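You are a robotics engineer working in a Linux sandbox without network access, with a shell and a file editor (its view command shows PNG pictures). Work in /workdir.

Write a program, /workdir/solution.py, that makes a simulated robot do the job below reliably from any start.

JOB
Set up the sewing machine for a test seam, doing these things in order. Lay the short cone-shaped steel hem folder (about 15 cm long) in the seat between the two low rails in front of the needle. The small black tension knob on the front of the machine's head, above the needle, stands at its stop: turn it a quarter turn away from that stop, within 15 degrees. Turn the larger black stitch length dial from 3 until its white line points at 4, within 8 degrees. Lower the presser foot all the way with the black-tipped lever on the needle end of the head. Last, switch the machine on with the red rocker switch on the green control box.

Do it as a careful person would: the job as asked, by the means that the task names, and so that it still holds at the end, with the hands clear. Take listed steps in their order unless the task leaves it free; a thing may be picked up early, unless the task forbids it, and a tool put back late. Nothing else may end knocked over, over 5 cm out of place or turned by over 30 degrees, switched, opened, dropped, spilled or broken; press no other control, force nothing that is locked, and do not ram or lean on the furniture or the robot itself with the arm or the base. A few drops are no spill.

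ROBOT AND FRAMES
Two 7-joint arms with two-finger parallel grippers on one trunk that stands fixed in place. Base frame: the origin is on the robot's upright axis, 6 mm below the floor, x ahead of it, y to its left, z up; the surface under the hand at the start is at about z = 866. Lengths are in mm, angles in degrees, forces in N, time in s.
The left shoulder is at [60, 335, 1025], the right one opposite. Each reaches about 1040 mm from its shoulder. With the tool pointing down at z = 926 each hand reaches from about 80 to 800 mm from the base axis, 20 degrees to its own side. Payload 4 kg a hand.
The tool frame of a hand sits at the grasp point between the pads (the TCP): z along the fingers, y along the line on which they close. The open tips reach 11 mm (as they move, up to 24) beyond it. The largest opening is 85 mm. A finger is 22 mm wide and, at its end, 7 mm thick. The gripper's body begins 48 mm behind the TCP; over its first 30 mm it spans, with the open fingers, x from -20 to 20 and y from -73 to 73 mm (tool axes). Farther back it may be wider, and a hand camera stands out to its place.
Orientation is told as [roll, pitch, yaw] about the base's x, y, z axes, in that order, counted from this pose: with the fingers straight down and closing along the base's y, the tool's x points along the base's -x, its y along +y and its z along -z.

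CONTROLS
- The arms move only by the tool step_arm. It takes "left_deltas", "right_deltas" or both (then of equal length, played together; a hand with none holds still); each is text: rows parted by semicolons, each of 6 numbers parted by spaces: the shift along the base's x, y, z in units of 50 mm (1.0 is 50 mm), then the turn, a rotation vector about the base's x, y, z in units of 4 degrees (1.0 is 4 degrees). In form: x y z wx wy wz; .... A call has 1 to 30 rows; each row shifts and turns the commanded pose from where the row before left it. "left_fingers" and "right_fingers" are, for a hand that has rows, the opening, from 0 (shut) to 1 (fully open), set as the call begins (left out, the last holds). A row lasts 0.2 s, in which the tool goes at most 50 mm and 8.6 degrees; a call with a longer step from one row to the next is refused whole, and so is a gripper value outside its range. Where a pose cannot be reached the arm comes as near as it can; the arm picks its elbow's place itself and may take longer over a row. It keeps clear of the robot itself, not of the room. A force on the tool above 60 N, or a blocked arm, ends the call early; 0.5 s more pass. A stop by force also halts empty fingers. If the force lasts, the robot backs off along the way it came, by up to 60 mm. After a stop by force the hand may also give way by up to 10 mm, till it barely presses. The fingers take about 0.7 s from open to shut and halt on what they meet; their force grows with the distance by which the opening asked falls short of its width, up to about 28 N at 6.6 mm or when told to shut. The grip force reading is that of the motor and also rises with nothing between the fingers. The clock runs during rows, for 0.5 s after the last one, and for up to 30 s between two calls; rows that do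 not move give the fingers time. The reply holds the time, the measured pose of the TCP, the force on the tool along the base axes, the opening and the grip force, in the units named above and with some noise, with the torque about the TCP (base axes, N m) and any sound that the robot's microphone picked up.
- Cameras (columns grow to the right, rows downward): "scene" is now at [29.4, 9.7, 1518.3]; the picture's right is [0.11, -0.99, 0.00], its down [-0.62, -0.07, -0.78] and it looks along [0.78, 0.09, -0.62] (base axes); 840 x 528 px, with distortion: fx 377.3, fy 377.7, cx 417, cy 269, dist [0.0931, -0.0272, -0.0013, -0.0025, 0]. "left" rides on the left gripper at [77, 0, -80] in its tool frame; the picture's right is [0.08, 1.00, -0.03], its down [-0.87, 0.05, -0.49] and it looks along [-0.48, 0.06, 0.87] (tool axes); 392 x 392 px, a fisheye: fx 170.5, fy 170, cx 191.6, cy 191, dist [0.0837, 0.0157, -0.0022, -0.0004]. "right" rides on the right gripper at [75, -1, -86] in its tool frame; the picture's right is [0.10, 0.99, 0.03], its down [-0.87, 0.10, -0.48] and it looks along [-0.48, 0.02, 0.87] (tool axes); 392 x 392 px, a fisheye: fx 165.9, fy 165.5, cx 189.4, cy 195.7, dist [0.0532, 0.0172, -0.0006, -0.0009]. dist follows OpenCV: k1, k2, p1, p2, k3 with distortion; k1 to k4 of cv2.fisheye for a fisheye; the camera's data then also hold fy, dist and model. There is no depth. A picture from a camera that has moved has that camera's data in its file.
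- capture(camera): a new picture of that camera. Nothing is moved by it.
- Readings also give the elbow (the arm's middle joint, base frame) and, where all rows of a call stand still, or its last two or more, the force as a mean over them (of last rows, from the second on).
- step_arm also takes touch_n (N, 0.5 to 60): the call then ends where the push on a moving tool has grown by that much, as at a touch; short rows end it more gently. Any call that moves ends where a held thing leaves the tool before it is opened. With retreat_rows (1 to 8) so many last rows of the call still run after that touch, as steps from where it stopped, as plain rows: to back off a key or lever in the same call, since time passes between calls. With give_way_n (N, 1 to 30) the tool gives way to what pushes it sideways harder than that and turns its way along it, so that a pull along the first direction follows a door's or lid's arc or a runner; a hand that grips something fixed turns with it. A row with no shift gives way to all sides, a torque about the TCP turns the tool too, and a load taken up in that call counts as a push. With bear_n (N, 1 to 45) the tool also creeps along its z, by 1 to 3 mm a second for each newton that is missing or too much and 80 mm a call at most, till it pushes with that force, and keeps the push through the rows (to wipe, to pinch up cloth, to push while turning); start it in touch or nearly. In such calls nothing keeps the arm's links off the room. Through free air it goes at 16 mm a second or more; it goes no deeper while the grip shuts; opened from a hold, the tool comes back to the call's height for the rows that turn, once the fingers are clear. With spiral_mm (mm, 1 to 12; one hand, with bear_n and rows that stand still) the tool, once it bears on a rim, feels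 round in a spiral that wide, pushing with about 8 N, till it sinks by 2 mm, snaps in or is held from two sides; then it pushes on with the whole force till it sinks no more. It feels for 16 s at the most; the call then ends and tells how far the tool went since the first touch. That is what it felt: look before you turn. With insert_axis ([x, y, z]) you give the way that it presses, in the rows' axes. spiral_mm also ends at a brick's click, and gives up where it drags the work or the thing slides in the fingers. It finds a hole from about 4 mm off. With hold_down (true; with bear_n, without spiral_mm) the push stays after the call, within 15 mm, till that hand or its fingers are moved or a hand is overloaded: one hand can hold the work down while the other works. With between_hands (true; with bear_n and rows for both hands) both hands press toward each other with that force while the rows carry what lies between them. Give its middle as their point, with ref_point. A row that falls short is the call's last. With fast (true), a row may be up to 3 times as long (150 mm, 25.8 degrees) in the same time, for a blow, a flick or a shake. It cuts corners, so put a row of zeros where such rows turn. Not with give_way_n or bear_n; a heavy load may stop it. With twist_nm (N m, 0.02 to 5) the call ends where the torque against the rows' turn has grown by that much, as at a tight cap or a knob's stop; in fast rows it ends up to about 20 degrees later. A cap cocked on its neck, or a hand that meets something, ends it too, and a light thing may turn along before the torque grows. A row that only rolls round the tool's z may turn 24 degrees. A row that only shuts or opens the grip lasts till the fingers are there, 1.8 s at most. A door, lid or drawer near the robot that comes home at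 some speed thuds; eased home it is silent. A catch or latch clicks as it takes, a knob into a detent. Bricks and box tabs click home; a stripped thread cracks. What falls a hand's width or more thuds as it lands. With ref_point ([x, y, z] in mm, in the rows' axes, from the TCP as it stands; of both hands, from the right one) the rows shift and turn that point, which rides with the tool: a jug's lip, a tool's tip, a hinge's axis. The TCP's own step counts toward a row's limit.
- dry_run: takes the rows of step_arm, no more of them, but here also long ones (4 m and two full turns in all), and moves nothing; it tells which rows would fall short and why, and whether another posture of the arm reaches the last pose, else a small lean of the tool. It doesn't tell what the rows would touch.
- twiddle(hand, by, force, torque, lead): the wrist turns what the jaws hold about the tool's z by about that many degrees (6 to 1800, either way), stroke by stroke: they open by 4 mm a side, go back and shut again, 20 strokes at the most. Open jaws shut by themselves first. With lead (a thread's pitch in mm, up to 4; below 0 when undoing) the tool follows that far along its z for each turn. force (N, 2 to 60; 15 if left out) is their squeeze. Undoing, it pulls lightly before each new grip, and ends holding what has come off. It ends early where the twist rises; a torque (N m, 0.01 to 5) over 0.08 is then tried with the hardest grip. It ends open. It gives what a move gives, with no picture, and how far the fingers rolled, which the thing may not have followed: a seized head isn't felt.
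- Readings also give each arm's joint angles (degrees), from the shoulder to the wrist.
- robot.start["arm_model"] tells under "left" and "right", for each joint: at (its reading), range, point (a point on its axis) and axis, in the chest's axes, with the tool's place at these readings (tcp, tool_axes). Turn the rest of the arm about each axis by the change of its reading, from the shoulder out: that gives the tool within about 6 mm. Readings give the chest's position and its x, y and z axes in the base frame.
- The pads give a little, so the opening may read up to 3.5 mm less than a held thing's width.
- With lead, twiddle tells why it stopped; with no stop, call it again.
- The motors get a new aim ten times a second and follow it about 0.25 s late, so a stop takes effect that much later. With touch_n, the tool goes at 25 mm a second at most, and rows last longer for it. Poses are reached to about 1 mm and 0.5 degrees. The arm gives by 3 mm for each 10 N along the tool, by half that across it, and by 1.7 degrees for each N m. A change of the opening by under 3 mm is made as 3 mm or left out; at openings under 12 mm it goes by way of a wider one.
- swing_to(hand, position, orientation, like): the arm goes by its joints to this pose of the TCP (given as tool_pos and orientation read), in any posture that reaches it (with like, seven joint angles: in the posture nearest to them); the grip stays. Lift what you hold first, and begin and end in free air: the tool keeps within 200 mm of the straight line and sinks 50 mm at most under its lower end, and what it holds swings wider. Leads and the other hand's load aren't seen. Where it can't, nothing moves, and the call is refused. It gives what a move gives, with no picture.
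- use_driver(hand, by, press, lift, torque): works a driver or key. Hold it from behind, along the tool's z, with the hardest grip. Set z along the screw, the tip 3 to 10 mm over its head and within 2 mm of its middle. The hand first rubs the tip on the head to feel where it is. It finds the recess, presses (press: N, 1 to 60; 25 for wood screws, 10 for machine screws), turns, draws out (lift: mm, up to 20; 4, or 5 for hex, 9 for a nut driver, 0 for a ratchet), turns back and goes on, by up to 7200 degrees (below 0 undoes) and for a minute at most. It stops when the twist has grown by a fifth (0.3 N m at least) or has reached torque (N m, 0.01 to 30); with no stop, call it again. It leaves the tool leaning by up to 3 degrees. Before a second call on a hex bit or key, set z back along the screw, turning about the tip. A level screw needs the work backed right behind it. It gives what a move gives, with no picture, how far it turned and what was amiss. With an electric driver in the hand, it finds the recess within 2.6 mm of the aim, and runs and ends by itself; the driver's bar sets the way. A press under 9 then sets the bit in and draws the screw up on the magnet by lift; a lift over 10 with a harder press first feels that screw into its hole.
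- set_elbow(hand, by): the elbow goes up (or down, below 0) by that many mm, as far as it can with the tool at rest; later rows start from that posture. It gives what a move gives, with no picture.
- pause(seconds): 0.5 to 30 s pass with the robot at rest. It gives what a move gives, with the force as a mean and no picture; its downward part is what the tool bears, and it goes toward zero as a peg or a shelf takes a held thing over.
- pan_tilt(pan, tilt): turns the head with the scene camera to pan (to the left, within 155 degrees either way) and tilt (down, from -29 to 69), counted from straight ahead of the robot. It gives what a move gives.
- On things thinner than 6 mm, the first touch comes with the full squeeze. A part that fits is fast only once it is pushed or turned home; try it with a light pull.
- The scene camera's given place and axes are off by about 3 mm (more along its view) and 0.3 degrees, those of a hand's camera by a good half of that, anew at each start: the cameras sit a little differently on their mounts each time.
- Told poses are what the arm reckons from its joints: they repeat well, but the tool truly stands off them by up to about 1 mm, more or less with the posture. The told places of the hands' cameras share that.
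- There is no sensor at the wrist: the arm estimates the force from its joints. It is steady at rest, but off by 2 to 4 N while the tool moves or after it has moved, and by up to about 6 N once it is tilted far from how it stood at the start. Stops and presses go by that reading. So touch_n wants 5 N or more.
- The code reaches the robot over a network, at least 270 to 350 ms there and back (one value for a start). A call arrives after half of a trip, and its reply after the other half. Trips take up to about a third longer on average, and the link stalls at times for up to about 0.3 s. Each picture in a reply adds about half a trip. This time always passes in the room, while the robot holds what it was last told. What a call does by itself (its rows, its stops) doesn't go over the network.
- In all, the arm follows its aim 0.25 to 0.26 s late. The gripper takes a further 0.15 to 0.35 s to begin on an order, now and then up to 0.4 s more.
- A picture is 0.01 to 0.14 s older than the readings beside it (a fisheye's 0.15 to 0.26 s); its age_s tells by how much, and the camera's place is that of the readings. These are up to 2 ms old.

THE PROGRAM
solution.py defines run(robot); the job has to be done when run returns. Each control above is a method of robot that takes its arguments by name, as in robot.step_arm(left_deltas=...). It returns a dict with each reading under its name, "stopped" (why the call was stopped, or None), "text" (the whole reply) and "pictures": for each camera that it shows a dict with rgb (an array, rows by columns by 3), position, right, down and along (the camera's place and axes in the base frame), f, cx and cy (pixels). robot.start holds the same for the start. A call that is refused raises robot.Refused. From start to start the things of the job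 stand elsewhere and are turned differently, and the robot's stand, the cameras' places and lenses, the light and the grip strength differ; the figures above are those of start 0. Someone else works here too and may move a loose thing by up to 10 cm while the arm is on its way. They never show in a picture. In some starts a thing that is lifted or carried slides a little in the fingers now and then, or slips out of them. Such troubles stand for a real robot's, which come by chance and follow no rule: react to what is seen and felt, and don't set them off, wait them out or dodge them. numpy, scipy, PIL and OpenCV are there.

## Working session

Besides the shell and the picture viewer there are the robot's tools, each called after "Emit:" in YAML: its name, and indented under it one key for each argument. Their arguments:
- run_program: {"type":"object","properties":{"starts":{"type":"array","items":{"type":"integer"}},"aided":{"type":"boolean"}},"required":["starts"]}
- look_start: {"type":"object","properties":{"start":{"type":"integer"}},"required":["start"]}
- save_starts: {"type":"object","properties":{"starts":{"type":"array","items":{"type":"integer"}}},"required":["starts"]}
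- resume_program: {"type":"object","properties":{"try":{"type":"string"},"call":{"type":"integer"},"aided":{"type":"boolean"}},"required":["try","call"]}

Start 0 reads:
time: 0.0
left_tool_pos: [388.5, 246.0, 1137.7]
left_orientation: [0.0, 0.0, -0.1]
left_ft_force: [0.0, 0.0, 0.0]
left_wrist_torque: [0.0, 0.0, 0.0]
left_grip_width: 85.2
left_gripper_force: 0.1
left_joint angles: [2.2, 3.8, -12.9, 85.9, 0.8, 90.4, 165.0]
left_elbow: [85.9, 333.8, 1445.0]
right_tool_pos: [437.9, -140.3, 1138.5]
right_orientation: [0.1, -0.1, 0.0]
right_ft_force: [0.0, 0.0, 0.0]
right_wrist_torque: [0.0, 0.0, 0.0]
right_grip_width: 85.2
right_gripper_force: 0.0
right_joint angles: [3.5, 18.0, -34.1, 71.2, 10.0, 93.7, 144.4]
right_elbow: [186.0, -328.9, 1426.0]
chest position: [0.0, 0.0, 1024.8]
chest axes: [[1.0, -0.0004, 0.0], [0.0004, 1.0, 0.0], [0.0, 0.0, 1.0]]
head pan, tilt: [6.5, 38.5]
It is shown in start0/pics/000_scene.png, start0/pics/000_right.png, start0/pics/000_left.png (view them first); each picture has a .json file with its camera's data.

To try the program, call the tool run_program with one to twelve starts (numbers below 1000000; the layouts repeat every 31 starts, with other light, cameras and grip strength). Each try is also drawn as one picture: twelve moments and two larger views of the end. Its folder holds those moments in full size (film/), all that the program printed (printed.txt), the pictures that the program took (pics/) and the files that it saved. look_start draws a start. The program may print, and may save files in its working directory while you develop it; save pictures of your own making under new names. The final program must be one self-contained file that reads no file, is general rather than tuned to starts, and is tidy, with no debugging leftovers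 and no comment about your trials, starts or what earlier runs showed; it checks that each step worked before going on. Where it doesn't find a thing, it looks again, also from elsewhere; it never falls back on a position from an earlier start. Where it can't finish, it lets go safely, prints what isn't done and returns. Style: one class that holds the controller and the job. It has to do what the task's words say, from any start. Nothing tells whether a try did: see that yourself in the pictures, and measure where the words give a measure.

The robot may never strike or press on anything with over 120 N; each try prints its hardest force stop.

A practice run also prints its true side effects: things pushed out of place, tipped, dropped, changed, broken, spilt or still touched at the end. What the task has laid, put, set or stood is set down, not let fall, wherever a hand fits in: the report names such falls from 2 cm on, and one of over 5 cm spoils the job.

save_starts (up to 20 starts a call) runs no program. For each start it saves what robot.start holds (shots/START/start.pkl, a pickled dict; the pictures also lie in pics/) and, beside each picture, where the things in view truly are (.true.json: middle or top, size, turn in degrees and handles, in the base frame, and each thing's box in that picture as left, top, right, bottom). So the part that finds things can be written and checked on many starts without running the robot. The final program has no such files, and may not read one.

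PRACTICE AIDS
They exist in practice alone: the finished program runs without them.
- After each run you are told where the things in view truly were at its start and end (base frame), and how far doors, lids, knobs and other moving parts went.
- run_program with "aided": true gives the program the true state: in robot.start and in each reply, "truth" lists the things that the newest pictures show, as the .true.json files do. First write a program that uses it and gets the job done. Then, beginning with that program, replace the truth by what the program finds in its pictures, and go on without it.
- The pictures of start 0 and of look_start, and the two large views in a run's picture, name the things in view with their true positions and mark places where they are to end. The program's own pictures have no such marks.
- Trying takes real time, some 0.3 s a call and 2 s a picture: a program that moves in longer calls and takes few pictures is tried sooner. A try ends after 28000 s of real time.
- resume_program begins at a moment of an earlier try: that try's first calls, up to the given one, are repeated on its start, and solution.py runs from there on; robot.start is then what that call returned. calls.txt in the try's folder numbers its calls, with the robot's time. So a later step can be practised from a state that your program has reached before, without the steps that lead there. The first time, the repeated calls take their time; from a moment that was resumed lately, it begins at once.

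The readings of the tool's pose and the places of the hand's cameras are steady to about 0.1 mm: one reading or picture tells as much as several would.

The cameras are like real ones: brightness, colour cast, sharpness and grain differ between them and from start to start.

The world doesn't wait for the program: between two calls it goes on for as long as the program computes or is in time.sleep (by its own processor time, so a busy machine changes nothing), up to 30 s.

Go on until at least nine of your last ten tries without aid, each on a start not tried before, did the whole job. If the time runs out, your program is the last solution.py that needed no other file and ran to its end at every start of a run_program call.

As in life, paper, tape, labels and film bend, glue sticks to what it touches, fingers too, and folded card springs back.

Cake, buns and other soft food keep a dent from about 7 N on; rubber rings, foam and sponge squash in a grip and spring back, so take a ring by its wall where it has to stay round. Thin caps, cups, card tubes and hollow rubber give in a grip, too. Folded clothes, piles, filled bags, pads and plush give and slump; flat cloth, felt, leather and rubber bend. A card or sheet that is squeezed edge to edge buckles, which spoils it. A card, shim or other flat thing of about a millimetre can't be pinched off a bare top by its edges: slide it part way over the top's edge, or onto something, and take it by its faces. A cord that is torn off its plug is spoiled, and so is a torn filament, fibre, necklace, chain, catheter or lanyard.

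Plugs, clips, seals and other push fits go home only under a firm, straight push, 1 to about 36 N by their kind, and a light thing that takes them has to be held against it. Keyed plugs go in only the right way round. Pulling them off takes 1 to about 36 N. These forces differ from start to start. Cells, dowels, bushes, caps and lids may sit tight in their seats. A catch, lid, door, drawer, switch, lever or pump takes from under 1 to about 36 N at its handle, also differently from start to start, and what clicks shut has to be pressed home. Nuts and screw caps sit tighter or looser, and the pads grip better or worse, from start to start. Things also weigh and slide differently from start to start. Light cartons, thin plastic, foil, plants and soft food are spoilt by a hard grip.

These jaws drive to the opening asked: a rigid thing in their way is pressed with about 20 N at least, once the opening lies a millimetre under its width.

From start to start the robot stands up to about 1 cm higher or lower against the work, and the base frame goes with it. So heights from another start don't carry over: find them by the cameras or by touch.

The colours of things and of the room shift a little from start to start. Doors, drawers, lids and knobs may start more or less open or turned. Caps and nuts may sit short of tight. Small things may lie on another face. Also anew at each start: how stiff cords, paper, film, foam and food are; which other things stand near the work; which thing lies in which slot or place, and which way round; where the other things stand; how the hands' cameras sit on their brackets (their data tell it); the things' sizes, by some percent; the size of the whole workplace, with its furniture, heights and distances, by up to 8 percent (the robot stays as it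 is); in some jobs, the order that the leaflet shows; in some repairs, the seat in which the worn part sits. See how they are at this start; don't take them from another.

```bash
cd /workdir && ls -laR . | head -50 && cat start0/pics/*.json; nproc; free -g; python3 -V; pip list 2>/dev/null
```

```text
.:
total 16
drwxr-xr-x  4 agent agent 4096 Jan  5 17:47 .
drwxr-xr-x 22 root  root  4096 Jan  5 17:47 ..
drwxr-xr-x  2 agent agent 4096 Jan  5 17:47 pics
drwxr-xr-x  3 agent agent 4096 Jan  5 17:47 start0

./pics:
total 8
drwxr-xr-x 2 agent agent 4096 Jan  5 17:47 .
drwxr-xr-x 4 agent agent 4096 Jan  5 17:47 ..

./start0:
total 12
drwxr-xr-x 3 agent agent 4096 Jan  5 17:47 .
drwxr-xr-x 4 agent agent 4096 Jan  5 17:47 ..
drwxr-xr-x 2 agent agent 4096 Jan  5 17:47 pics

./start0/pics:
total 1072
drwxr-xr-x 2 agent agent   4096 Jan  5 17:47 .
drwxr-xr-x 3 agent agent   4096 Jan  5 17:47 ..
-rw-r--r-- 1 agent agent    266 Jan  1  1970 000_left.json
-rw-r--r-- 1 agent agent 241896 Jan  1  1970 000_left.png
-rw-r--r-- 1 agent agent    275 Jan  1  1970 000_right.json
-rw-r--r-- 1 agent agent 231473 Jan  1  1970 000_right.png
-rw-r--r-- 1 agent agent    272 Jan  1  1970 000_scene.json
-rw-r--r-- 1 agent agent 595887 Jan  1  1970 000_scene.png
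{"position": [311.5, 247.5, 1219.2], "right": [-0.0726, 0.997, 0.0294], "down": [0.872, 0.0492, 0.487], "along": [0.484, 0.061, -0.8729], "f": 170.5, "cx": 191.6, "cy": 191.0, "fy": 170.0, "dist": [0.0837, 0.0157, -0.0022, -0.0004], "model": "fisheye", "age_s": 0.2}{"position": [362.4, -141.6, 1224.0], "right": [-0.0961, 0.9949, -0.0301], "down": [0.8683, 0.0986, 0.4862], "along": [0.4866, 0.0206, -0.8734], "f": 165.9, "cx": 189.4, "cy": 195.7, "fy": 165.5, "dist": [0.0532, 0.0172, -0.0006, -0.0009], "model": "fisheye", "age_s": 0.194}{"position": [29.4, 9.7, 1518.3], "right": [0.112, -0.9937, 0.0], "down": [-0.6192, -0.0698, -0.7822], "along": [0.7772, 0.0876, -0.6231], "f": 377.3, "cx": 417.0, "cy": 269.0, "fy": 377.7, "dist": [0.0931, -0.0272, -0.0013, -0.0025, 0], "model": "radial", "age_s": 0.018}2
               total        used        free      shared  buff/cache   available
Mem:               3           0           3           0           0           3
Swap:              0           0           0
Python 3.13.15
```

View /workdir/start0/pics/000_scene.png

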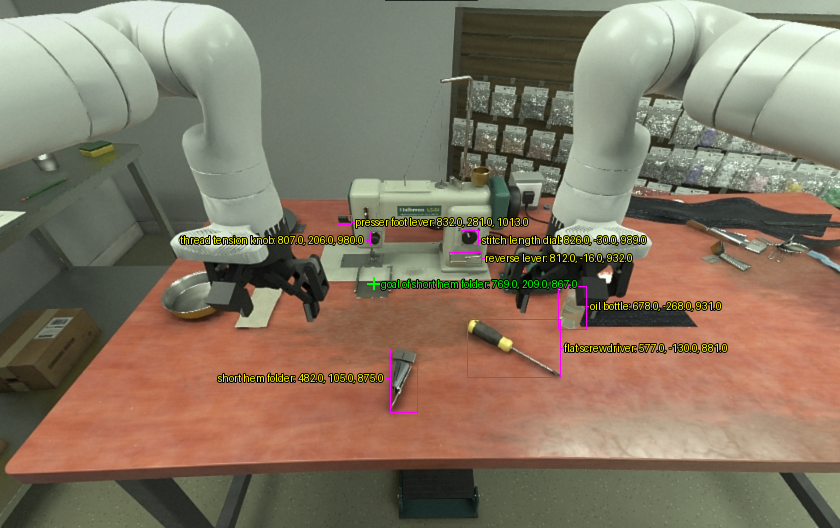

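View /workdir/start0/pics/000_right.png

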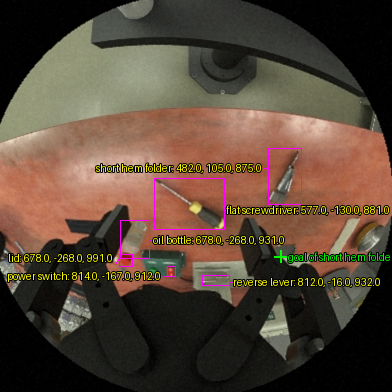

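View /workdir/start0/pics/000_left.png

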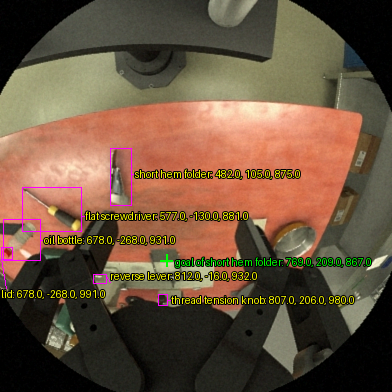

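Emit:
save_starts:
  starts: [0,1,2,3,4,5,6,7,8,9,10,11,12,13,14,15,16,17,18,19]

```text
shots/0: start.pkl, pics/000_scene.true.json, pics/000_right.true.json, pics/000_left.true.json
shots/1: start.pkl, pics/000_scene.true.json, pics/000_right.true.json, pics/000_left.true.json
shots/2: start.pkl, pics/000_scene.true.json, pics/000_right.true.json, pics/000_left.true.json
shots/3: start.pkl, pics/000_scene.true.json, pics/000_right.true.json, pics/000_left.true.json
shots/4: start.pkl, pics/000_scene.true.json, pics/000_right.true.json, pics/000_left.true.json
shots/5: start.pkl, pics/000_scene.true.json, pics/000_right.true.json, pics/000_left.true.json
shots/6: start.pkl, pics/000_scene.true.json, pics/000_right.true.json, pics/000_left.true.json
shots/7: start.pkl, pics/000_scene.true.json, pics/000_right.true.json, pics/000_left.true.json
shots/8: start.pkl, pics/000_scene.true.json, pics/000_right.true.json, pics/000_left.true.json
shots/9: start.pkl, pics/000_scene.true.json, pics/000_right.true.json, pics/000_left.true.json
shots/10: start.pkl, pics/000_scene.true.json, pics/000_right.true.json, pics/000_left.true.json
shots/11: start.pkl, pics/000_scene.true.json, pics/000_right.true.json, pics/000_left.true.json
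shots/12: start.pkl, pics/000_scene.true.json, pics/000_right.true.json, pics/000_left.true.json
shots/13: start.pkl, pics/000_scene.true.json, pics/000_right.true.json, pics/000_left.true.json
shots/14: start.pkl, pics/000_scene.true.json, pics/000_right.true.json, pics/000_left.true.json
shots/15: start.pkl, pics/000_scene.true.json, pics/000_right.true.json, pics/000_left.true.json
shots/16: start.pkl, pics/000_scene.true.json, pics/000_right.true.json, pics/000_left.true.json
shots/17: start.pkl, pics/000_scene.true.json, pics/000_right.true.json, pics/000_left.true.json
shots/18: start.pkl, pics/000_scene.true.json, pics/000_right.true.json, pics/000_left.true.json
shots/19: start.pkl, pics/000_scene.true.json, pics/000_right.true.json, pics/000_left.true.json
```

```bash
cd /workdir && ls -R shots | head -30; cat shots/0/pics/*scene*.true.json; python3 -c "
import numpy, scipy, cv2, PIL; print(numpy.__version__, scipy.__version__, cv2.__version__, PIL.__version__)
import importlib
for m in ['torch','sklearn','matplotlib','skimage','numba','jax']:
    try:
        importlib.import_module(m); print(m,'yes')
    except Exception as e: print(m,'no')
"; which gcc g++ cc
```

```text
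shots:
0
1
10
11
12
13
14
15
16
17
18
19
2
3
4
5
6
7
8
9

shots/0:
pics
start.pkl

shots/0/pics:
000_left.json
000_left.png
000_left.true.json
{"time_s": 0.0, "things": [{"name": "short hem folder", "centre": [482.0, 105.0, 875.0], "size": [145.0, 49.0, 19.0], "yaw": -9.0, "tilt": 0, "foot_top_z": [866.0, 884.0], "box": [390, 349, 417, 412]}, {"name": "folder seat", "top": [769.0, 209.0, 867.0], "size": [81.0, 119.0], "yaw": -83.0}, {"name": "thread tension knob", "centre": [807.0, 206.0, 980.0], "handles": [[798.0, 205.0, 980.0]], "moves": "turns", "axis": [0.99, 0.12, 0.0], "pivot": [815.0, 207.0, 980.0], "now": 0.0, "shut_open": [0.0, 180.0], "box": [370, 231, 381, 245]}, {"name": "stitch length dial", "centre": [826.0, -30.0, 989.0], "handles": [[823.0, -30.0, 989.0]], "moves": "turns", "axis": [0.99, 0.12, 0.0], "pivot": [834.0, -29.0, 989.0], "now": 40.0, "shut_open": [0.0, 120.0], "box": [461, 230, 478, 245]}, {"name": "presser foot lever", "centre": [832.0, 281.0, 1013.0], "handles": [[813.0, 283.0, 1028.0]], "moves": "turns", "axis": [-0.12, 0.99, 0.0], "pivot": [875.0, 280.0, 984.0], "now": 59.3, "shut_open": [0.0, 60.0], "box": [337, 215, 351, 224]}, {"name": "power switch", "centre": [814.0, -167.0, 912.0], "moves": "turns", "axis": [-0.12, 0.99, 0.0], "pivot": [815.0, -167.0, 909.0], "now": -12.0, "shut_open": [-12.0, 12.0]}, {"name": "flat screwdriver", "centre": [577.0, -130.0, 881.0], "size": [209.0, 33.0, 30.0], "yaw": -121.0, "tilt": 0, "foot_top_z": [866.0, 896.0], "handles": [[608.0, -80.0, 880.0]], "box": [467, 319, 560, 377]}, {"name": "lid", "centre": [678.0, -268.0, 991.0], "size": [25.0, 25.0, 16.0], "yaw": 53.0, "tilt": 0, "foot_top_z": [983.0, 999.0]}, {"name": "oil bottle", "centre": [678.0, -268.0, 931.0], "size": [45.0, 45.0, 130.0], "yaw":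 53.0, "tilt": 0, "foot_top_z": [866.0, 996.0], "box": [558, 286, 586, 329]}, {"name": "reverse lever", "centre": [812.0, -16.0, 932.0], "moves": "turns", "axis": [-0.99, -0.12, 0.0], "pivot": [828.0, -62.0, 932.0], "now": -0.0, "shut_open": [0.0, 22.0], "box": [449, 252, 481, 263]}]}2.3.5 1.16.1 4.12.0 12.3.0
torch no
sklearn no
matplotlib no
skimage no
numba no
jax nowhich: no gcc in (/usr/local/sbin:/usr/local/bin:/usr/sbin:/usr/bin:/sbin:/bin)
which: no g++ in (/usr/local/sbin:/usr/local/bin:/usr/sbin:/usr/bin:/sbin:/bin)
which: no cc in (/usr/local/sbin:/usr/local/bin:/usr/sbin:/usr/bin:/sbin:/bin)
```

```bash
cd /workdir && mkdir -p dev view && cat > dev/summ.py <<'E'
import json,glob,pickle,sys,numpy as np
def truth(s):
    T={}
    for c in ['scene','left','right']:
        for t in json.load(open(f'/workdir/shots/{s}/pics/000_{c}.true.json'))['things']:
            T.setdefault(t['name'],t)
    return T
if __name__=='__main__':
  for s in map(int,sys.argv[1:]):
    T=truth(s)
    st=pickle.load(open(f'shots/{s}/start.pkl','rb'))
    print('==',s,st['left_tool_pos'],st['right_tool_pos'],st['head pan, tilt'],st['chest position'])
    for n,t in T.items():
        print('   ',n,{k:v for k,v in t.items() if k not in('name','box','moves')})
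E
python3 dev/summ.py 1 2 3 4 5; python3 -c "
import pickle
st=pickle.load(open('shots/0/start.pkl','rb'))
for k,v in st.items():
    if k!='pictures': print(k,repr(v))
print({k:(v if k!='rgb' else v.shape) for k,v in st['pictures']['scene'].items()})
"
```

```text
== 1 [458.3, -32.8, 1189.2] [292.4, -354.1, 1246.4] [-52.8, 36.9] [-0.2, 0.0, 1024.7]
    short hem folder {'centre': [303.0, -464.0, 918.0], 'size': [153.0, 52.0, 20.0], 'yaw': -49.0, 'tilt': 0, 'foot_top_z': [908.0, 928.0]}
    folder seat {'top': [642.0, -673.0, 910.0], 'size': [86.0, 126.0], 'yaw': -138.0}
    thread tension knob {'centre': [662.0, -708.0, 1029.0], 'handles': [[656.0, -701.0, 1029.0]], 'axis': [0.67, -0.74, 0.0], 'pivot': [667.0, -714.0, 1029.0], 'now': 0.0, 'shut_open': [0.0, 180.0]}
    stitch length dial {'centre': [469.0, -866.0, 1039.0], 'handles': [[467.0, -864.0, 1039.0]], 'axis': [0.67, -0.74, 0.0], 'pivot': [474.0, -873.0, 1039.0], 'now': 40.0, 'shut_open': [0.0, 120.0]}
    presser foot lever {'centre': [742.0, -683.0, 1063.0], 'handles': [[732.0, -665.0, 1079.0]], 'axis': [0.74, 0.67, 0.0], 'pivot': [767.0, -721.0, 1034.0], 'now': 58.9, 'shut_open': [0.0, 60.0]}
    power switch {'centre': [343.0, -940.0, 957.0], 'axis': [0.74, 0.67, 0.0], 'pivot': [343.0, -940.0, 954.0], 'now': -12.0, 'shut_open': [-12.0, 12.0]}
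    flat screwdriver {'centre': [300.0, -655.0, 924.0], 'size': [221.0, 35.0, 32.0], 'yaw': -151.0, 'tilt': 0, 'foot_top_z': [908.0, 940.0], 'handles': [[355.0, -625.0, 923.0]]}
== 2 [346.2, 147.7, 1189.6] [341.1, -158.8, 1190.0] [-10.8, 34.7] [-0.1, 0.0, 1024.7]
    short hem folder {'centre': [631.0, 45.0, 918.0], 'size': [154.0, 52.0, 20.0], 'yaw': 58.0, 'tilt': 0, 'foot_top_z': [908.0, 928.0]}
    folder seat {'top': [774.0, 120.0, 909.0], 'size': [86.0, 127.0], 'yaw': -88.0}
    thread tension knob {'centre': [815.0, 113.0, 1029.0], 'handles': [[805.0, 113.0, 1029.0]], 'axis': [1.0, 0.04, 0.0], 'pivot': [823.0, 114.0, 1029.0], 'now': 0.0, 'shut_open': [0.0, 180.0]}
    stitch length dial {'centre': [814.0, -138.0, 1039.0], 'handles': [[811.0, -138.0, 1039.0]], 'axis': [1.0, 0.04, 0.0], 'pivot': [823.0, -138.0, 1039.0], 'now': 40.0, 'shut_open': [0.0, 120.0]}
    presser foot lever {'centre': [847.0, 191.0, 1064.0], 'handles': [[827.0, 195.0, 1080.0]], 'axis': [-0.04, 1.0, 0.0], 'pivot': [892.0, 186.0, 1034.0], 'now': 58.8, 'shut_open': [0.0, 60.0]}
    power switch {'centre': [791.0, -283.0, 957.0], 'axis': [-0.04, 1.0, 0.0], 'pivot': [791.0, -283.0, 954.0], 'now': -12.0, 'shut_open': [-12.0, 12.0]}
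    flat screwdriver {'centre': [604.0, -172.0, 924.0], 'size': [222.0, 35.0, 32.0], 'yaw': -28.0, 'tilt': 0, 'foot_top_z': [908.0, 940.0], 'handles': [[549.0, -142.0, 923.0]]}
== 3 [309.7, 213.7, 1240.2] [354.0, -127.5, 1185.8] [14.2, 42.2] [0.0, 0.1, 1024.8]
    short hem folder {'centre': [430.0, 68.0, 914.0], 'size': [153.0, 52.0, 20.0], 'yaw': -43.0, 'tilt': 0, 'foot_top_z': [905.0, 924.0]}
    folder seat {'top': [791.0, 177.0, 906.0], 'size': [86.0, 126.0], 'yaw': -87.0}
    thread tension knob {'centre': [830.0, 171.0, 1025.0], 'handles': [[821.0, 171.0, 1025.0]], 'axis': [1.0, 0.05, 0.0], 'pivot': [838.0, 171.0, 1025.0], 'now': 0.0, 'shut_open': [0.0, 180.0]}
    stitch length dial {'centre': [832.0, -79.0, 1035.0], 'handles': [[829.0, -79.0, 1035.0]], 'axis': [1.0, 0.05, 0.0], 'pivot': [840.0, -79.0, 1035.0], 'now': 40.0, 'shut_open': [0.0, 120.0]}
    presser foot lever {'centre': [862.0, 249.0, 1060.0], 'handles': [[842.0, 252.0, 1075.0]], 'axis': [-0.05, 1.0, 0.0], 'pivot': [907.0, 244.0, 1030.0], 'now': 58.9, 'shut_open': [0.0, 60.0]}
    power switch {'centre': [810.0, -223.0, 953.0], 'axis': [-0.05, 1.0, 0.0], 'pivot': [810.0, -223.0, 951.0], 'now': -12.0, 'shut_open': [-12.0, 12.0]}
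    flat screwdriver {'centre': [590.0, -184.0, 921.0], 'size': [221.0, 35.0, 32.0], 'yaw': -87.0, 'tilt': 0, 'foot_top_z': [905.0, 937.0], 'handles': [[587.0, -122.0, 920.0]]}
== 4 [388.7, 245.1, 1160.7] [373.0, -48.5, 1183.1] [12.6, 35.2] [-0.1, 0.0, 1024.9]
    short hem folder {'centre': [561.0, 151.0, 871.0], 'size': [144.0, 48.0, 18.0], 'yaw': -63.0, 'tilt': 0, 'foot_top_z': [862.0, 880.0]}
    folder seat {'top': [683.0, 207.0, 864.0], 'size': [80.0, 118.0], 'yaw': -90.0}
    thread tension knob {'centre': [721.0, 199.0, 975.0], 'handles': [[712.0, 199.0, 975.0]], 'axis': [1.0, -0.01, 0.0], 'pivot': [728.0, 199.0, 975.0], 'now': 0.0, 'shut_open': [0.0, 180.0]}
    stitch length dial {'centre': [709.0, -36.0, 985.0], 'handles': [[706.0, -36.0, 985.0]], 'axis': [1.0, -0.01, 0.0], 'pivot': [717.0, -36.0, 985.0], 'now': 40.0, 'shut_open': [0.0, 120.0]}
    presser foot lever {'centre': [755.0, 270.0, 1008.0], 'handles': [[736.0, 274.0, 1023.0]], 'axis': [0.01, 1.0, 0.0], 'pivot': [796.0, 263.0, 980.0], 'now': 59.3, 'shut_open': [0.0, 60.0]}
    power switch {'centre': [680.0, -169.0, 908.0], 'axis': [0.01, 1.0, 0.0], 'pivot': [681.0, -169.0, 905.0], 'now': -12.0, 'shut_open': [-12.0, 12.0]}
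    lid {'centre': [538.0, -250.0, 987.0], 'size': [25.0, 25.0, 16.0], 'yaw': -58.0, 'tilt': 0, 'foot_top_z': [979.0, 994.0]}
    flat screwdriver {'centre': [574.0, -76.0, 877.0], 'size': [207.0, 33.0, 30.0], 'yaw': -71.0, 'tilt': 0, 'foot_top_z': [862.0, 892.0], 'handles': [[554.0, -21.0, 877.0]]}
    oil bottle {'centre': [538.0, -250.0, 927.0], 'size': [45.0, 45.0, 129.0], 'yaw': -58.0, 'tilt': 0, 'foot_top_z': [862.0, 991.0]}
    bobbin winder lever {'centre': [772.0, -1.0, 1099.0], 'handles': [[757.0, -11.0, 1102.0]], 'axis': [0.0, 0.0, 1.0], 'pivot': [783.0, 8.0, 1096.0], 'now': 36.0, 'shut_open': [36.0, -14.0]}
    reverse lever {'centre': [696.0, -20.0, 928.0], 'axis': [-1.0, 0.01, 0.0], 'pivot': [707.0, -68.0, 928.0], 'now': -0.0, 'shut_open': [0.0, 22.0]}
    handwheel {'centre': [774.0, -144.0, 1040.0], 'handles': [[774.0, -146.0, 1040.0]], 'axis': [-0.01, -1.0, 0.0], 'pivot': [774.0, -141.0, 1040.0], 'now': 0.0, 'shut_open': [0.0, 360.0]}
    canvas test swatch {'centre': [628.0, 469.0, 864.0], 'corners': [[725.0, 440.0, 863.0], [723.0, 505.0, 863.0], [529.0, 503.0, 863.0], [531.0, 436.0, 863.0]], 'top_z': 869.0, 'own_corners': [[529.0, 503.0, 863.0], [531.0, 436.0, 863.0], [725.0, 440.0, 863.0], [723.0, 505.0, 863.0]], 'lies_open': 1.0}
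    sew button {'centre': [680.0, -225.0, 909.0], 'axis': [0.0, 0.0, -1.0], 'now': -0.0, 'shut_open': [0.0, 5.0]}
== 5 [413.1, 201.0, 1137.0] [352.9, -129.4, 1176.6] [0.7, 47.1] [0.2, 0.0, 1024.8]
    short hem folder {'centre': [374.0, -4.0, 874.0], 'size': [145.0, 49.0, 19.0], 'yaw': 152.0, 'tilt': 0, 'foot_top_z': [864.0, 883.0]}
    folder seat {'top': [729.0, 145.0, 866.0], 'size': [81.0, 120.0], 'yaw': -92.0}
    thread tension knob {'centre': [766.0, 135.0, 979.0], 'handles': [[757.0, 136.0, 979.0]], 'axis': [1.0, -0.04, 0.0], 'pivot': [773.0, 135.0, 979.0], 'now': 0.0, 'shut_open': [0.0, 180.0]}
    stitch length dial {'centre': [747.0, -101.0, 988.0], 'handles': [[745.0, -101.0, 988.0]], 'axis': [1.0, -0.04, 0.0], 'pivot': [755.0, -102.0, 988.0], 'now': 40.0, 'shut_open': [0.0, 120.0]}
    presser foot lever {'centre': [802.0, 206.0, 1012.0], 'handles': [[784.0, 211.0, 1027.0]], 'axis': [0.04, 1.0, 0.0], 'pivot': [844.0, 198.0, 984.0], 'now': 59.2, 'shut_open': [0.0, 60.0]}
    power switch {'centre': [715.0, -236.0, 910.0], 'axis': [0.04, 1.0, 0.0], 'pivot': [715.0, -236.0, 908.0], 'now': -12.0, 'shut_open': [-12.0, 12.0]}
    flat screwdriver {'centre': [538.0, -157.0, 879.0], 'size': [210.0, 33.0, 30.0], 'yaw': -65.0, 'tilt': 0, 'foot_top_z': [864.0, 895.0], 'handles': [[513.0, -103.0, 879.0]]}
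    canvas test swatch {'centre': [679.0, 411.0, 866.0], 'corners': [[777.0, 379.0, 865.0], [777.0, 445.0, 865.0], [581.0, 448.0, 865.0], [581.0, 381.0, 865.0]], 'top_z': 871.0, 'own_corners': [[581.0, 448.0, 865.0], [581.0, 381.0, 865.0], [777.0, 379.0, 865.0], [777.0, 445.0, 865.0]], 'lies_open': 1.0}
    lid {'centre': [636.0, -418.0, 990.0], 'size': [25.0, 25.0, 16.0], 'yaw': 65.0, 'tilt': 0, 'foot_top_z': [982.0, 998.0]}
stopped None
text 'time: 0.0\nleft_tool_pos: [388.5, 246.0, 1137.7]\nleft_orientation: [0.0, 0.0, -0.1]\nleft_ft_force: [0.0, 0.0, 0.0]\nleft_wrist_torque: [0.0, 0.0, 0.0]\nleft_grip_width: 85.2\nleft_gripper_force: 0.1\nleft_joint angles: [2.2, 3.8, -12.9, 85.9, 0.8, 90.4, 165.0]\nleft_elbow: [85.9, 333.8, 1445.0]\nright_tool_pos: [437.9, -140.3, 1138.5]\nright_orientation: [0.1, -0.1, 0.0]\nright_ft_force: [0.0, 0.0, 0.0]\nright_wrist_torque: [0.0, 0.0, 0.0]\nright_grip_width: 85.2\nright_gripper_force: 0.0\nright_joint angles: [3.5, 18.0, -34.1, 71.2, 10.0, 93.7, 144.4]\nright_elbow: [186.0, -328.9, 1426.0]\nchest position: [0.0, 0.0, 1024.8]\nchest axes: [[1.0, -0.0004, 0.0], [0.0004, 1.0, 0.0], [0.0, 0.0, 1.0]]\nhead pan, tilt: [6.5, 38.5]'
time 0.0
left_tool_pos [388.5, 246.0, 1137.7]
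left_orientation [0.0, 0.0, -0.1]
left_ft_force [0.0, 0.0, 0.0]
left_wrist_torque [0.0, 0.0, 0.0]
left_grip_width 85.2
left_gripper_force 0.1
left_joint angles [2.2, 3.8, -12.9, 85.9, 0.8, 90.4, 165.0]
left_elbow [85.9, 333.8, 1445.0]
right_tool_pos [437.9, -140.3, 1138.5]
right_orientation [0.1, -0.1, 0.0]
right_ft_force [0.0, 0.0, 0.0]
right_wrist_torque [0.0, 0.0, 0.0]
right_grip_width 85.2
right_gripper_force 0.0
right_joint angles [3.5, 18.0, -34.1, 71.2, 10.0, 93.7, 144.4]
right_elbow [186.0, -328.9, 1426.0]
chest position [0.0, 0.0, 1024.8]
chest axes [[1.0, -0.0004, 0.0], [0.0004, 1.0, 0.0], [0.0, 0.0, 1.0]]
head pan, tilt [6.5, 38.5]
arm_model {'left': {'at': [2.19, 3.75, -12.91, 85.88, 0.83, 90.42, 164.99], 'range': [[-175.0, 175.0], [-126.0, 126.0], [-175.0, 175.0], [2.0, 145.0], [-175.0, 175.0], [-117.0, 117.0], [-175.0, 175.0]], 'point': [[60.0, 330.0, -128.4], [60.2, 335.4, 0.0], [74.2, 341.2, 209.9], [86.3, 334.5, 420.0], [285.9, 274.2, 421.7], [388.2, 246.5, 422.6], [388.2, 246.3, 255.1]], 'axis': [[0.0, 0.0, -1.0], [0.0381, 0.9993, 0.0], [0.0654, -0.0025, 0.9979], [0.26, 0.9655, -0.0146], [0.9656, -0.2599, 0.0081], [0.2599, 0.9656, -0.0001], [0.0007, -0.0003, -1.0]], 'slides': [False, False, False, False, False, False, False], 'tcp': [388.3, 246.2, 113.1], 'tool_axes': [[-1.0, 0.001, -0.0007], [0.001, 1.0, -0.0003], [0.0007, -0.0003, -1.0]]}, 'right': {'at': [3.48, 17.96, -34.13, 71.16, 9.97, 93.65, 144.37], 'range': [[-175.0, 175.0], [-126.0, 126.0], [-175.0, 175.0], [2.0, 145.0], [-175.0, 175.0], [-117.0, 117.0], [-175.0, 175.0]], 'point': [[60.0, -330.0, -128.4], [60.3, -335.4, 0.0], [125.5, -337.8, 200.1], [186.5, -328.8, 401.4], [351.8, -202.6, 416.1], [437.7, -140.8, 423.1], [437.8, -140.5, 255.6]], 'axis': [[0.0, 0.0, 1.0], [-0.0607, 0.9982, 0.0],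 [-0.3078, -0.0187, -0.9513], [-0.583, 0.7938, 0.173], [-0.811, -0.5813, -0.0656], [-0.5826, 0.8128, 0.0004], [-0.0013, -0.0014, 1.0]], 'slides': [False, False, False, False, False, False, False], 'tcp': [438.0, -140.3, 113.6], 'tool_axes': [[-1.0, 0.0, -0.0013], [0.0, 1.0, 0.0014], [0.0013, 0.0014, -1.0]]}}
{'position': array([  29.4,    9.7, 1518.3]), 'right': array([ 0.112 , -0.9937,  0.    ]), 'down': array([-0.6192, -0.0698, -0.7822]), 'along': array([ 0.7772,  0.0876, -0.6231]), 'f': 377.3, 'cx': 417.0, 'cy': 269.0, 'fy': 377.7, 'dist': array([ 0.0931, -0.0272, -0.0013, -0.0025,  0.    ]), 'model': 'radial', 'age_s': 0.018, 'rgb': (528, 840, 3)}
```

```bash
cd /workdir && python3 -c "
import cv2,numpy as np
ims=[cv2.imread(f'shots/{s}/pics/000_scene.png') for s in range(1,7)]
cv2.imwrite('view/a.png',np.vstack([np.hstack(ims[i:i+2]) for i in range(0,6,2)]))
"
```

```text
(no output)
```

View /workdir/view/a.png

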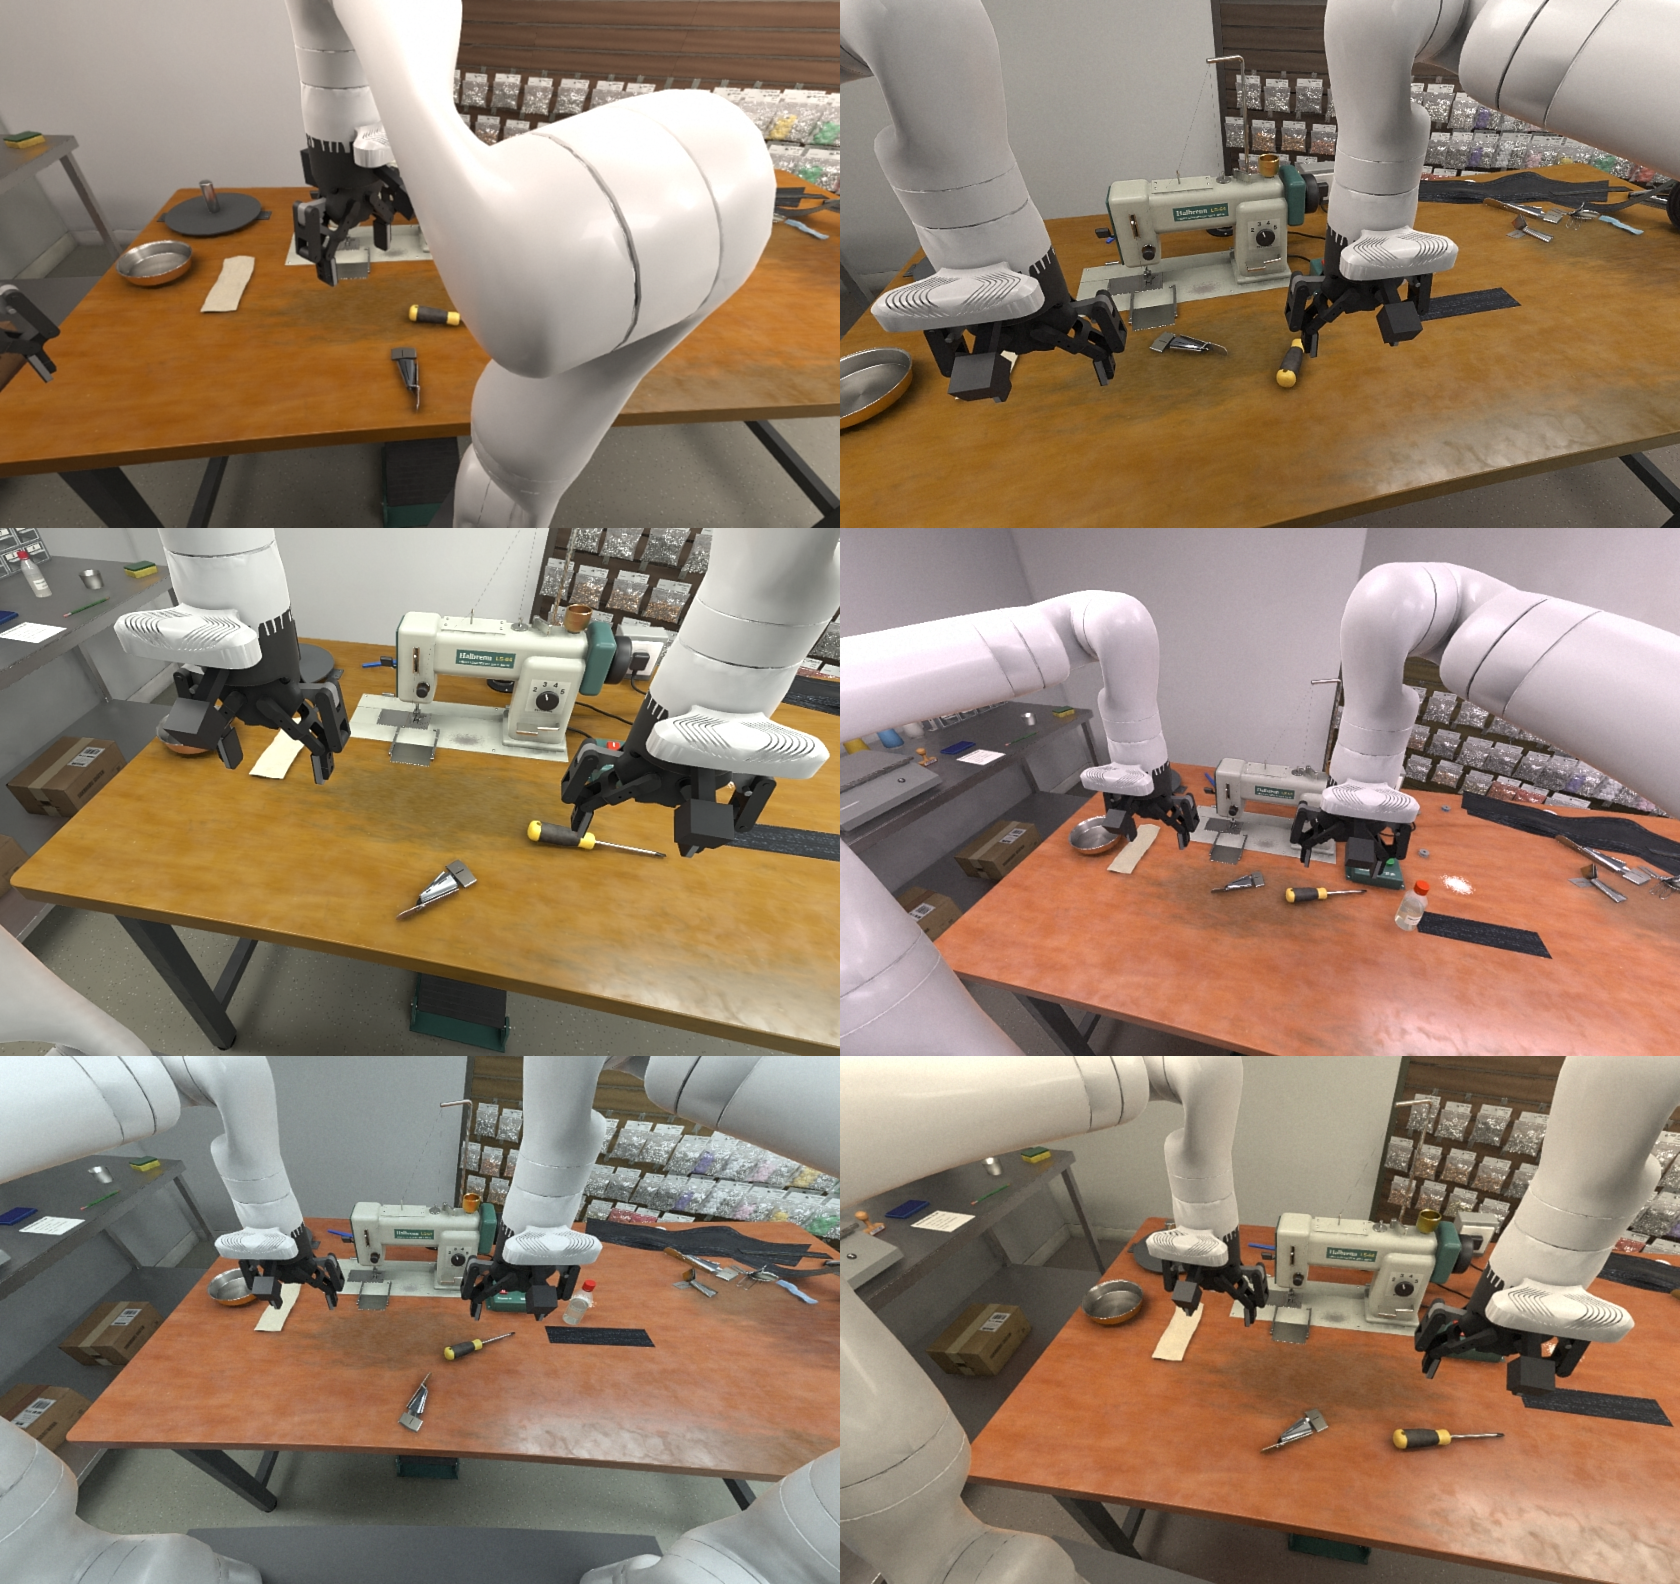

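Emit:
save_starts:
  starts: [20,21,22,23,24,25,26,27,28,29,30,31,32,33,34,35,36,37,38,39]

```text
shots/20: start.pkl, pics/000_scene.true.json, pics/000_right.true.json, pics/000_left.true.json
shots/21: start.pkl, pics/000_scene.true.json, pics/000_right.true.json, pics/000_left.true.json
shots/22: start.pkl, pics/000_scene.true.json, pics/000_right.true.json, pics/000_left.true.json
shots/23: start.pkl, pics/000_scene.true.json, pics/000_right.true.json, pics/000_left.true.json
shots/24: start.pkl, pics/000_scene.true.json, pics/000_right.true.json, pics/000_left.true.json
shots/25: start.pkl, pics/000_scene.true.json, pics/000_right.true.json, pics/000_left.true.json
shots/26: start.pkl, pics/000_scene.true.json, pics/000_right.true.json, pics/000_left.true.json
shots/27: start.pkl, pics/000_scene.true.json, pics/000_right.true.json, pics/000_left.true.json
shots/28: start.pkl, pics/000_scene.true.json, pics/000_right.true.json, pics/000_left.true.json
shots/29: start.pkl, pics/000_scene.true.json, pics/000_right.true.json, pics/000_left.true.json
shots/30: start.pkl, pics/000_scene.true.json, pics/000_right.true.json, pics/000_left.true.json
shots/31: start.pkl, pics/000_scene.true.json, pics/000_right.true.json, pics/000_left.true.json
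shots/32: start.pkl, pics/000_scene.true.json, pics/000_right.true.json, pics/000_left.true.json
shots/33: start.pkl, pics/000_scene.true.json, pics/000_right.true.json, pics/000_left.true.json
shots/34: start.pkl, pics/000_scene.true.json, pics/000_right.true.json, pics/000_left.true.json
shots/35: start.pkl, pics/000_scene.true.json, pics/000_right.true.json, pics/000_left.true.json
shots/36: start.pkl, pics/000_scene.true.json, pics/000_right.true.json, pics/000_left.true.json
shots/37: start.pkl, pics/000_scene.true.json, pics/000_right.true.json, pics/000_left.true.json
shots/38: start.pkl, pics/000_scene.true.json, pics/000_right.true.json, pics/000_left.true.json
shots/39: start.pkl, pics/000_scene.true.json, pics/000_right.true.json, pics/000_left.true.json
```

```bash
cd /workdir && cat > dev/tab.py <<'E'
import sys,pickle,numpy as np,glob
sys.path.insert(0,'dev')
from summ import truth
np.set_printoptions(precision=0,suppress=True,linewidth=250)
names=set()
for s in sorted(int(p.split('/')[-1]) for p in glob.glob('shots/*')):
    T=truth(s); names|=set(T)
    st=pickle.load(open(f'shots/{s}/start.pkl','rb'))
    k=np.array(T['thread tension knob']['pivot']);d=np.array(T['stitch length dial']['pivot']);l=np.array(T['presser foot lever']['pivot']);p=np.array(T['power switch']['pivot'])
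    ax=T['thread tension knob']['axis'];yaw=np.arctan2(ax[1],ax[0])
    sc=np.linalg.norm(l-p)/457.2
    R=np.array([[np.cos(yaw),np.sin(yaw),0],[-np.sin(yaw),np.cos(yaw),0],[0,0,1]])
    f=T['short hem folder']; z=f['foot_top_z'][0]
    o=np.array([k[0],k[1],z])
    L=lambda v:R@(np.array(v)-o)/sc
    print(s,'yaw%4.0f sc%.3f'%(np.degrees(yaw),sc),'k',k,'z',z,'sw',p[:2],L(p),'fold',np.array(f['centre'][:2]),L(f['centre'])[:2],round((f['yaw']-np.degrees(yaw)+180)%360-180),f['tilt'],'%.0f'%(f['size'][0]/sc),'oil',L(T['oil bottle']['centre'])[:2] if 'oil bottle' in T else None,'scr',L(T['flat screwdriver']['centre'])[:2] if 'flat screwdriver' in T else None,'f',st['pictures']['scene']['f'])
print(names)
E
python3 dev/tab.py
```

```text
0 yaw   7 sc1.000 k [815. 207. 980.] z 866.0 sw [ 815. -167.] [ -45. -371.   43.] fold [482. 105.] [-343.  -61.] -16 0 145 oil [-193. -455.] scr [-277. -306.] f 377.3
1 yaw -48 sc1.058 k [ 667. -714. 1029.] z 908.0 sw [ 343. -940.] [ -47. -370.   43.] fold [ 303. -464.] [-406.  -96.] -1 0 145 oil None scr [-274. -220.] f 408.1
2 yaw   2 sc1.064 k [ 823.  114. 1029.] z 908.0 sw [ 791. -283.] [ -45. -372.   43.] fold [631.  45.] [-183.  -58.] 56 0 145 oil None scr [-216. -260.] f 418.0
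3 yaw   3 sc1.057 k [ 838.  171. 1025.] z 905.0 sw [ 810. -223.] [ -45. -371.   44.] fold [430.  68.] [-390.  -78.] -46 0 145 oil None scr [-251. -324.] f 443.8
4 yaw  -1 sc0.991 k [728. 199. 975.] z 862.0 sw [ 681. -169.] [ -44. -372.   43.] fold [561. 151.] [-168.  -50.] -62 0 145 oil [-187. -455.] scr [-153. -279.] f 315.4
5 yaw  -2 sc1.004 k [773. 135. 979.] z 864.0 sw [ 715. -236.] [ -43. -371.   44.] fold [374.  -4.] [-391. -154.] 154 0 144 oil None scr [-222. -300.] f 311.1
6 yaw   6 sc0.981 k [726. 138. 964.] z 852.0 sw [ 718. -228.] [ -45. -370.   44.] fold [400.  80.] [-337.  -26.] -55 0 145 oil None scr [-304. -317.] f 384.4
7 yaw  -6 sc0.994 k [833. 230. 972.] z 858.0 sw [ 749. -132.] [ -44. -371.   44.] fold [538. 193.] [-291.  -70.] -154 0 145 oil None scr [-202. -305.] f 418.0
8 yaw  -5 sc1.000 k [796.  91. 973.] z 860.0 sw [ 721. -275.] [ -46. -371.   43.] fold [508.  41.] [-283.  -73.] -30 0 145 oil [-248. -444.] scr [-278. -287.] f 406.5
9 yaw   5 sc1.002 k [810. 254. 981.] z 867.0 sw [ 800. -120.] [ -43. -371.   44.] fold [692. 101.] [-131. -142.] 43 0 145 oil None scr [-158. -325.] f 346.9
10 yaw  -3 sc0.990 k [748. 163. 958.] z 845.0 sw [ 685. -202.] [ -45. -371.   43.] fold [539. 143.] [-210.  -31.] -58 0 144 oil [-275.  160.] scr [-219. -305.] f 315.5
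11 yaw   6 sc0.979 k [793. 181. 942.] z 831.0 sw [ 790. -185.] [ -44. -371.   43.] fold [652. 100.] [-152.  -66.] -123 0 144 oil None scr [-291. -229.] f 403.4
12 yaw   6 sc1.069 k [ 751.  305. 1045.] z 923.0 sw [746. -95.] [ -46. -371.   44.] fold [545. 238.] [-198.  -41.] 6 0 145 oil [-191. -469.] scr [-277. -323.] f 370.3
13 yaw   1 sc0.995 k [ 638. -204.  978.] z 865.0 sw [ 596. -573.] [ -46. -370.   43.] fold [ 370. -356.] [-271. -150.] -169 0 145 oil [-183. -417.] scr [-142. -224.] f 425.3
14 yaw  -5 sc0.969 k [806. 133. 951.] z 841.0 sw [ 731. -222.] [ -44. -372.   43.] fold [482.  94.] [-329.  -70.] -49 0 144 oil None scr [-187. -280.] f 393.6
15 yaw  -6 sc0.991 k [794. -72. 969.] z 856.0 sw [ 708. -432.] [ -46. -370.   43.] fold [ 415. -148.] [-371. -118.] -80 0 145 oil [-179. -515.] scr [-308. -320.] f 330.7
16 yaw  -4 sc1.067 k [ 773.   68. 1048.] z 927.0 sw [ 697. -324.] [ -45. -372.   43.] fold [390. -72.] [-349. -156.] 83 0 145 oil None scr [-206. -341.] f 329.2
17 yaw  -2 sc0.983 k [675. 220. 966.] z 854.0 sw [ 615. -142.] [ -46. -370.   44.] fold [282. 174.] [-397.  -63.] -12 0 144 oil [-106. -532.] scr [-157. -367.] f 413.6
18 yaw  -6 sc0.998 k [873.  92. 965.] z 851.0 sw [ 791. -272.] [ -45. -371.   44.] fold [487.  88.] [-385.  -42.] -86 0 144 oil None scr [-288. -297.] f 375.1
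19 yaw  -1 sc1.048 k [ 663.    7. 1023.] z 903.0 sw [ 609. -381.] [ -44. -371.   44.] fold [428. -41.] [-223.  -50.] 145 0 144 oil None scr [-115. -233.] f 333.9
20 yaw  -5 sc1.006 k [875. -36. 970.] z 855.0 sw [ 802. -405.] [ -43. -372.   44.] fold [552. -37.] [-320.  -27.] 18 0 145 oil None scr [-250. -228.] f 345.7
21 yaw   4 sc1.001 k [795. 187. 971.] z 857.0 sw [ 776. -187.] [ -45. -371.   43.] fold [399. 142.] [-398.  -17.] -79 0 145 oil None scr [-141. -252.] f 425.5
22 yaw   5 sc1.006 k [945.  82. 983.] z 868.0 sw [ 932. -294.] [ -46. -371.   44.] fold [651. -70.] [-305. -124.] 18 0 144 oil None scr None f 385.3
23 yaw   4 sc1.042 k [ 781.  173. 1024.] z 905.0 sw [ 762. -216.] [ -44. -371.   43.] fold [506. 102.] [-268.  -50.] -37 0 145 oil None scr [-266. -245.] f 352.1
24 yaw   4 sc0.982 k [637. 127. 954.] z 842.0 sw [ 617. -239.] [ -46. -370.   44.] fold [427.  82.] [-217.  -31.] 30 0 145 oil [-107. -553.] scr [-192. -298.] f 338.6
25 yaw   6 sc1.049 k [ 901.  159. 1018.] z 898.0 sw [ 896. -233.] [ -46. -371.   44.] fold [632.  37.] [-268.  -87.] -93 0 145 oil [-267.  147.] scr None f 374.8
26 yaw  -1 sc0.995 k [868. 295. 973.] z 860.0 sw [816. -73.] [ -45. -371.   43.] fold [753. 198.] [-114. -100.] 162 0 145 oil None scr [-251. -318.] f 333.8
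27 yaw   3 sc1.062 k [ 795.   29. 1026.] z 905.0 sw [ 766. -367.] [ -46. -371.   43.] fold [367. -50.] [-406.  -54.] 32 0 145 oil [-217.  163.] scr [-212. -347.] f 328.6
28 yaw -41 sc1.056 k [ 786. -408. 1030.] z 909.0 sw [ 492. -671.] [ -44. -371.   44.] fold [ 386. -250.] [-383. -138.] 144 0 145 oil None scr [-175. -225.] f 336.7
29 yaw   3 sc0.988 k [938.  31. 952.] z 839.0 sw [ 912. -337.] [ -45. -371.   45.] fold [ 638. -146.] [-312. -164.] 125 0 145 oil None scr None f 350.5
30 yaw   3 sc1.072 k [ 680.  133. 1043.] z 921.0 sw [ 655. -267.] [ -46. -371.   43.] fold [322.  19.] [-340.  -86.] 178 0 145 oil None scr [-233. -248.] f 367.7
31 yaw   7 sc1.000 k [815. 207. 980.] z 866.0 sw [ 815. -167.] [ -45. -371.   43.] fold [482. 105.] [-343.  -61.] -16 0 145 oil [-193. -455.] scr [-277. -306.] f 347.5
32 yaw -48 sc1.058 k [ 667. -714. 1029.] z 908.0 sw [ 343. -940.] [ -47. -370.   43.] fold [ 303. -464.] [-406.  -96.] -1 0 145 oil None scr [-274. -220.] f 348.3
33 yaw   2 sc1.064 k [ 823.  114. 1029.] z 908.0 sw [ 791. -283.] [ -45. -372.   43.] fold [631.  46.] [-183.  -57.] 56 0 145 oil None scr [-216. -260.] f 342.8
34 yaw   3 sc1.057 k [ 838.  171. 1025.] z 905.0 sw [ 810. -223.] [ -45. -371.   44.] fold [430.  68.] [-390.  -78.] -46 0 145 oil None scr [-251. -324.] f 337.8
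35 yaw  -1 sc0.991 k [728. 199. 975.] z 862.0 sw [ 681. -169.] [ -44. -372.   43.] fold [561. 151.] [-168.  -50.] -62 0 145 oil [-187. -455.] scr [-153. -279.] f 347.3
36 yaw  -2 sc1.004 k [773. 135. 979.] z 864.0 sw [ 715. -236.] [ -43. -371.   44.] fold [374.  -4.] [-391. -154.] 154 0 144 oil None scr [-222. -300.] f 337.8
37 yaw   6 sc0.981 k [726. 138. 964.] z 852.0 sw [ 718. -228.] [ -45. -370.   44.] fold [400.  80.] [-337.  -26.] -55 0 145 oil None scr [-304. -317.] f 394.0
38 yaw  -6 sc0.994 k [833. 230. 972.] z 858.0 sw [ 749. -132.] [ -44. -371.   44.] fold [538. 193.] [-291.  -70.] -154 0 145 oil None scr [-202. -305.] f 374.8
39 yaw  -5 sc1.000 k [796.  91. 973.] z 860.0 sw [ 721. -275.] [ -46. -371.   43.] fold [508.  41.] [-283.  -73.] -30 0 145 oil [-248. -444.] scr [-278. -287.] f 338.0
{'control box cable', 'handwheel', 'empty bobbin', 'sew button', 'presser foot lever', 'thread tension knob', 'reverse lever', 'power switch', 'flat screwdriver', 'folder seat', 'lid', 'short hem folder', 'canvas test swatch', 'bobbin slide plate', 'stitch length dial', 'cut tape length', 'oil bottle', 'bobbin winder lever', 'presser foot'}
```

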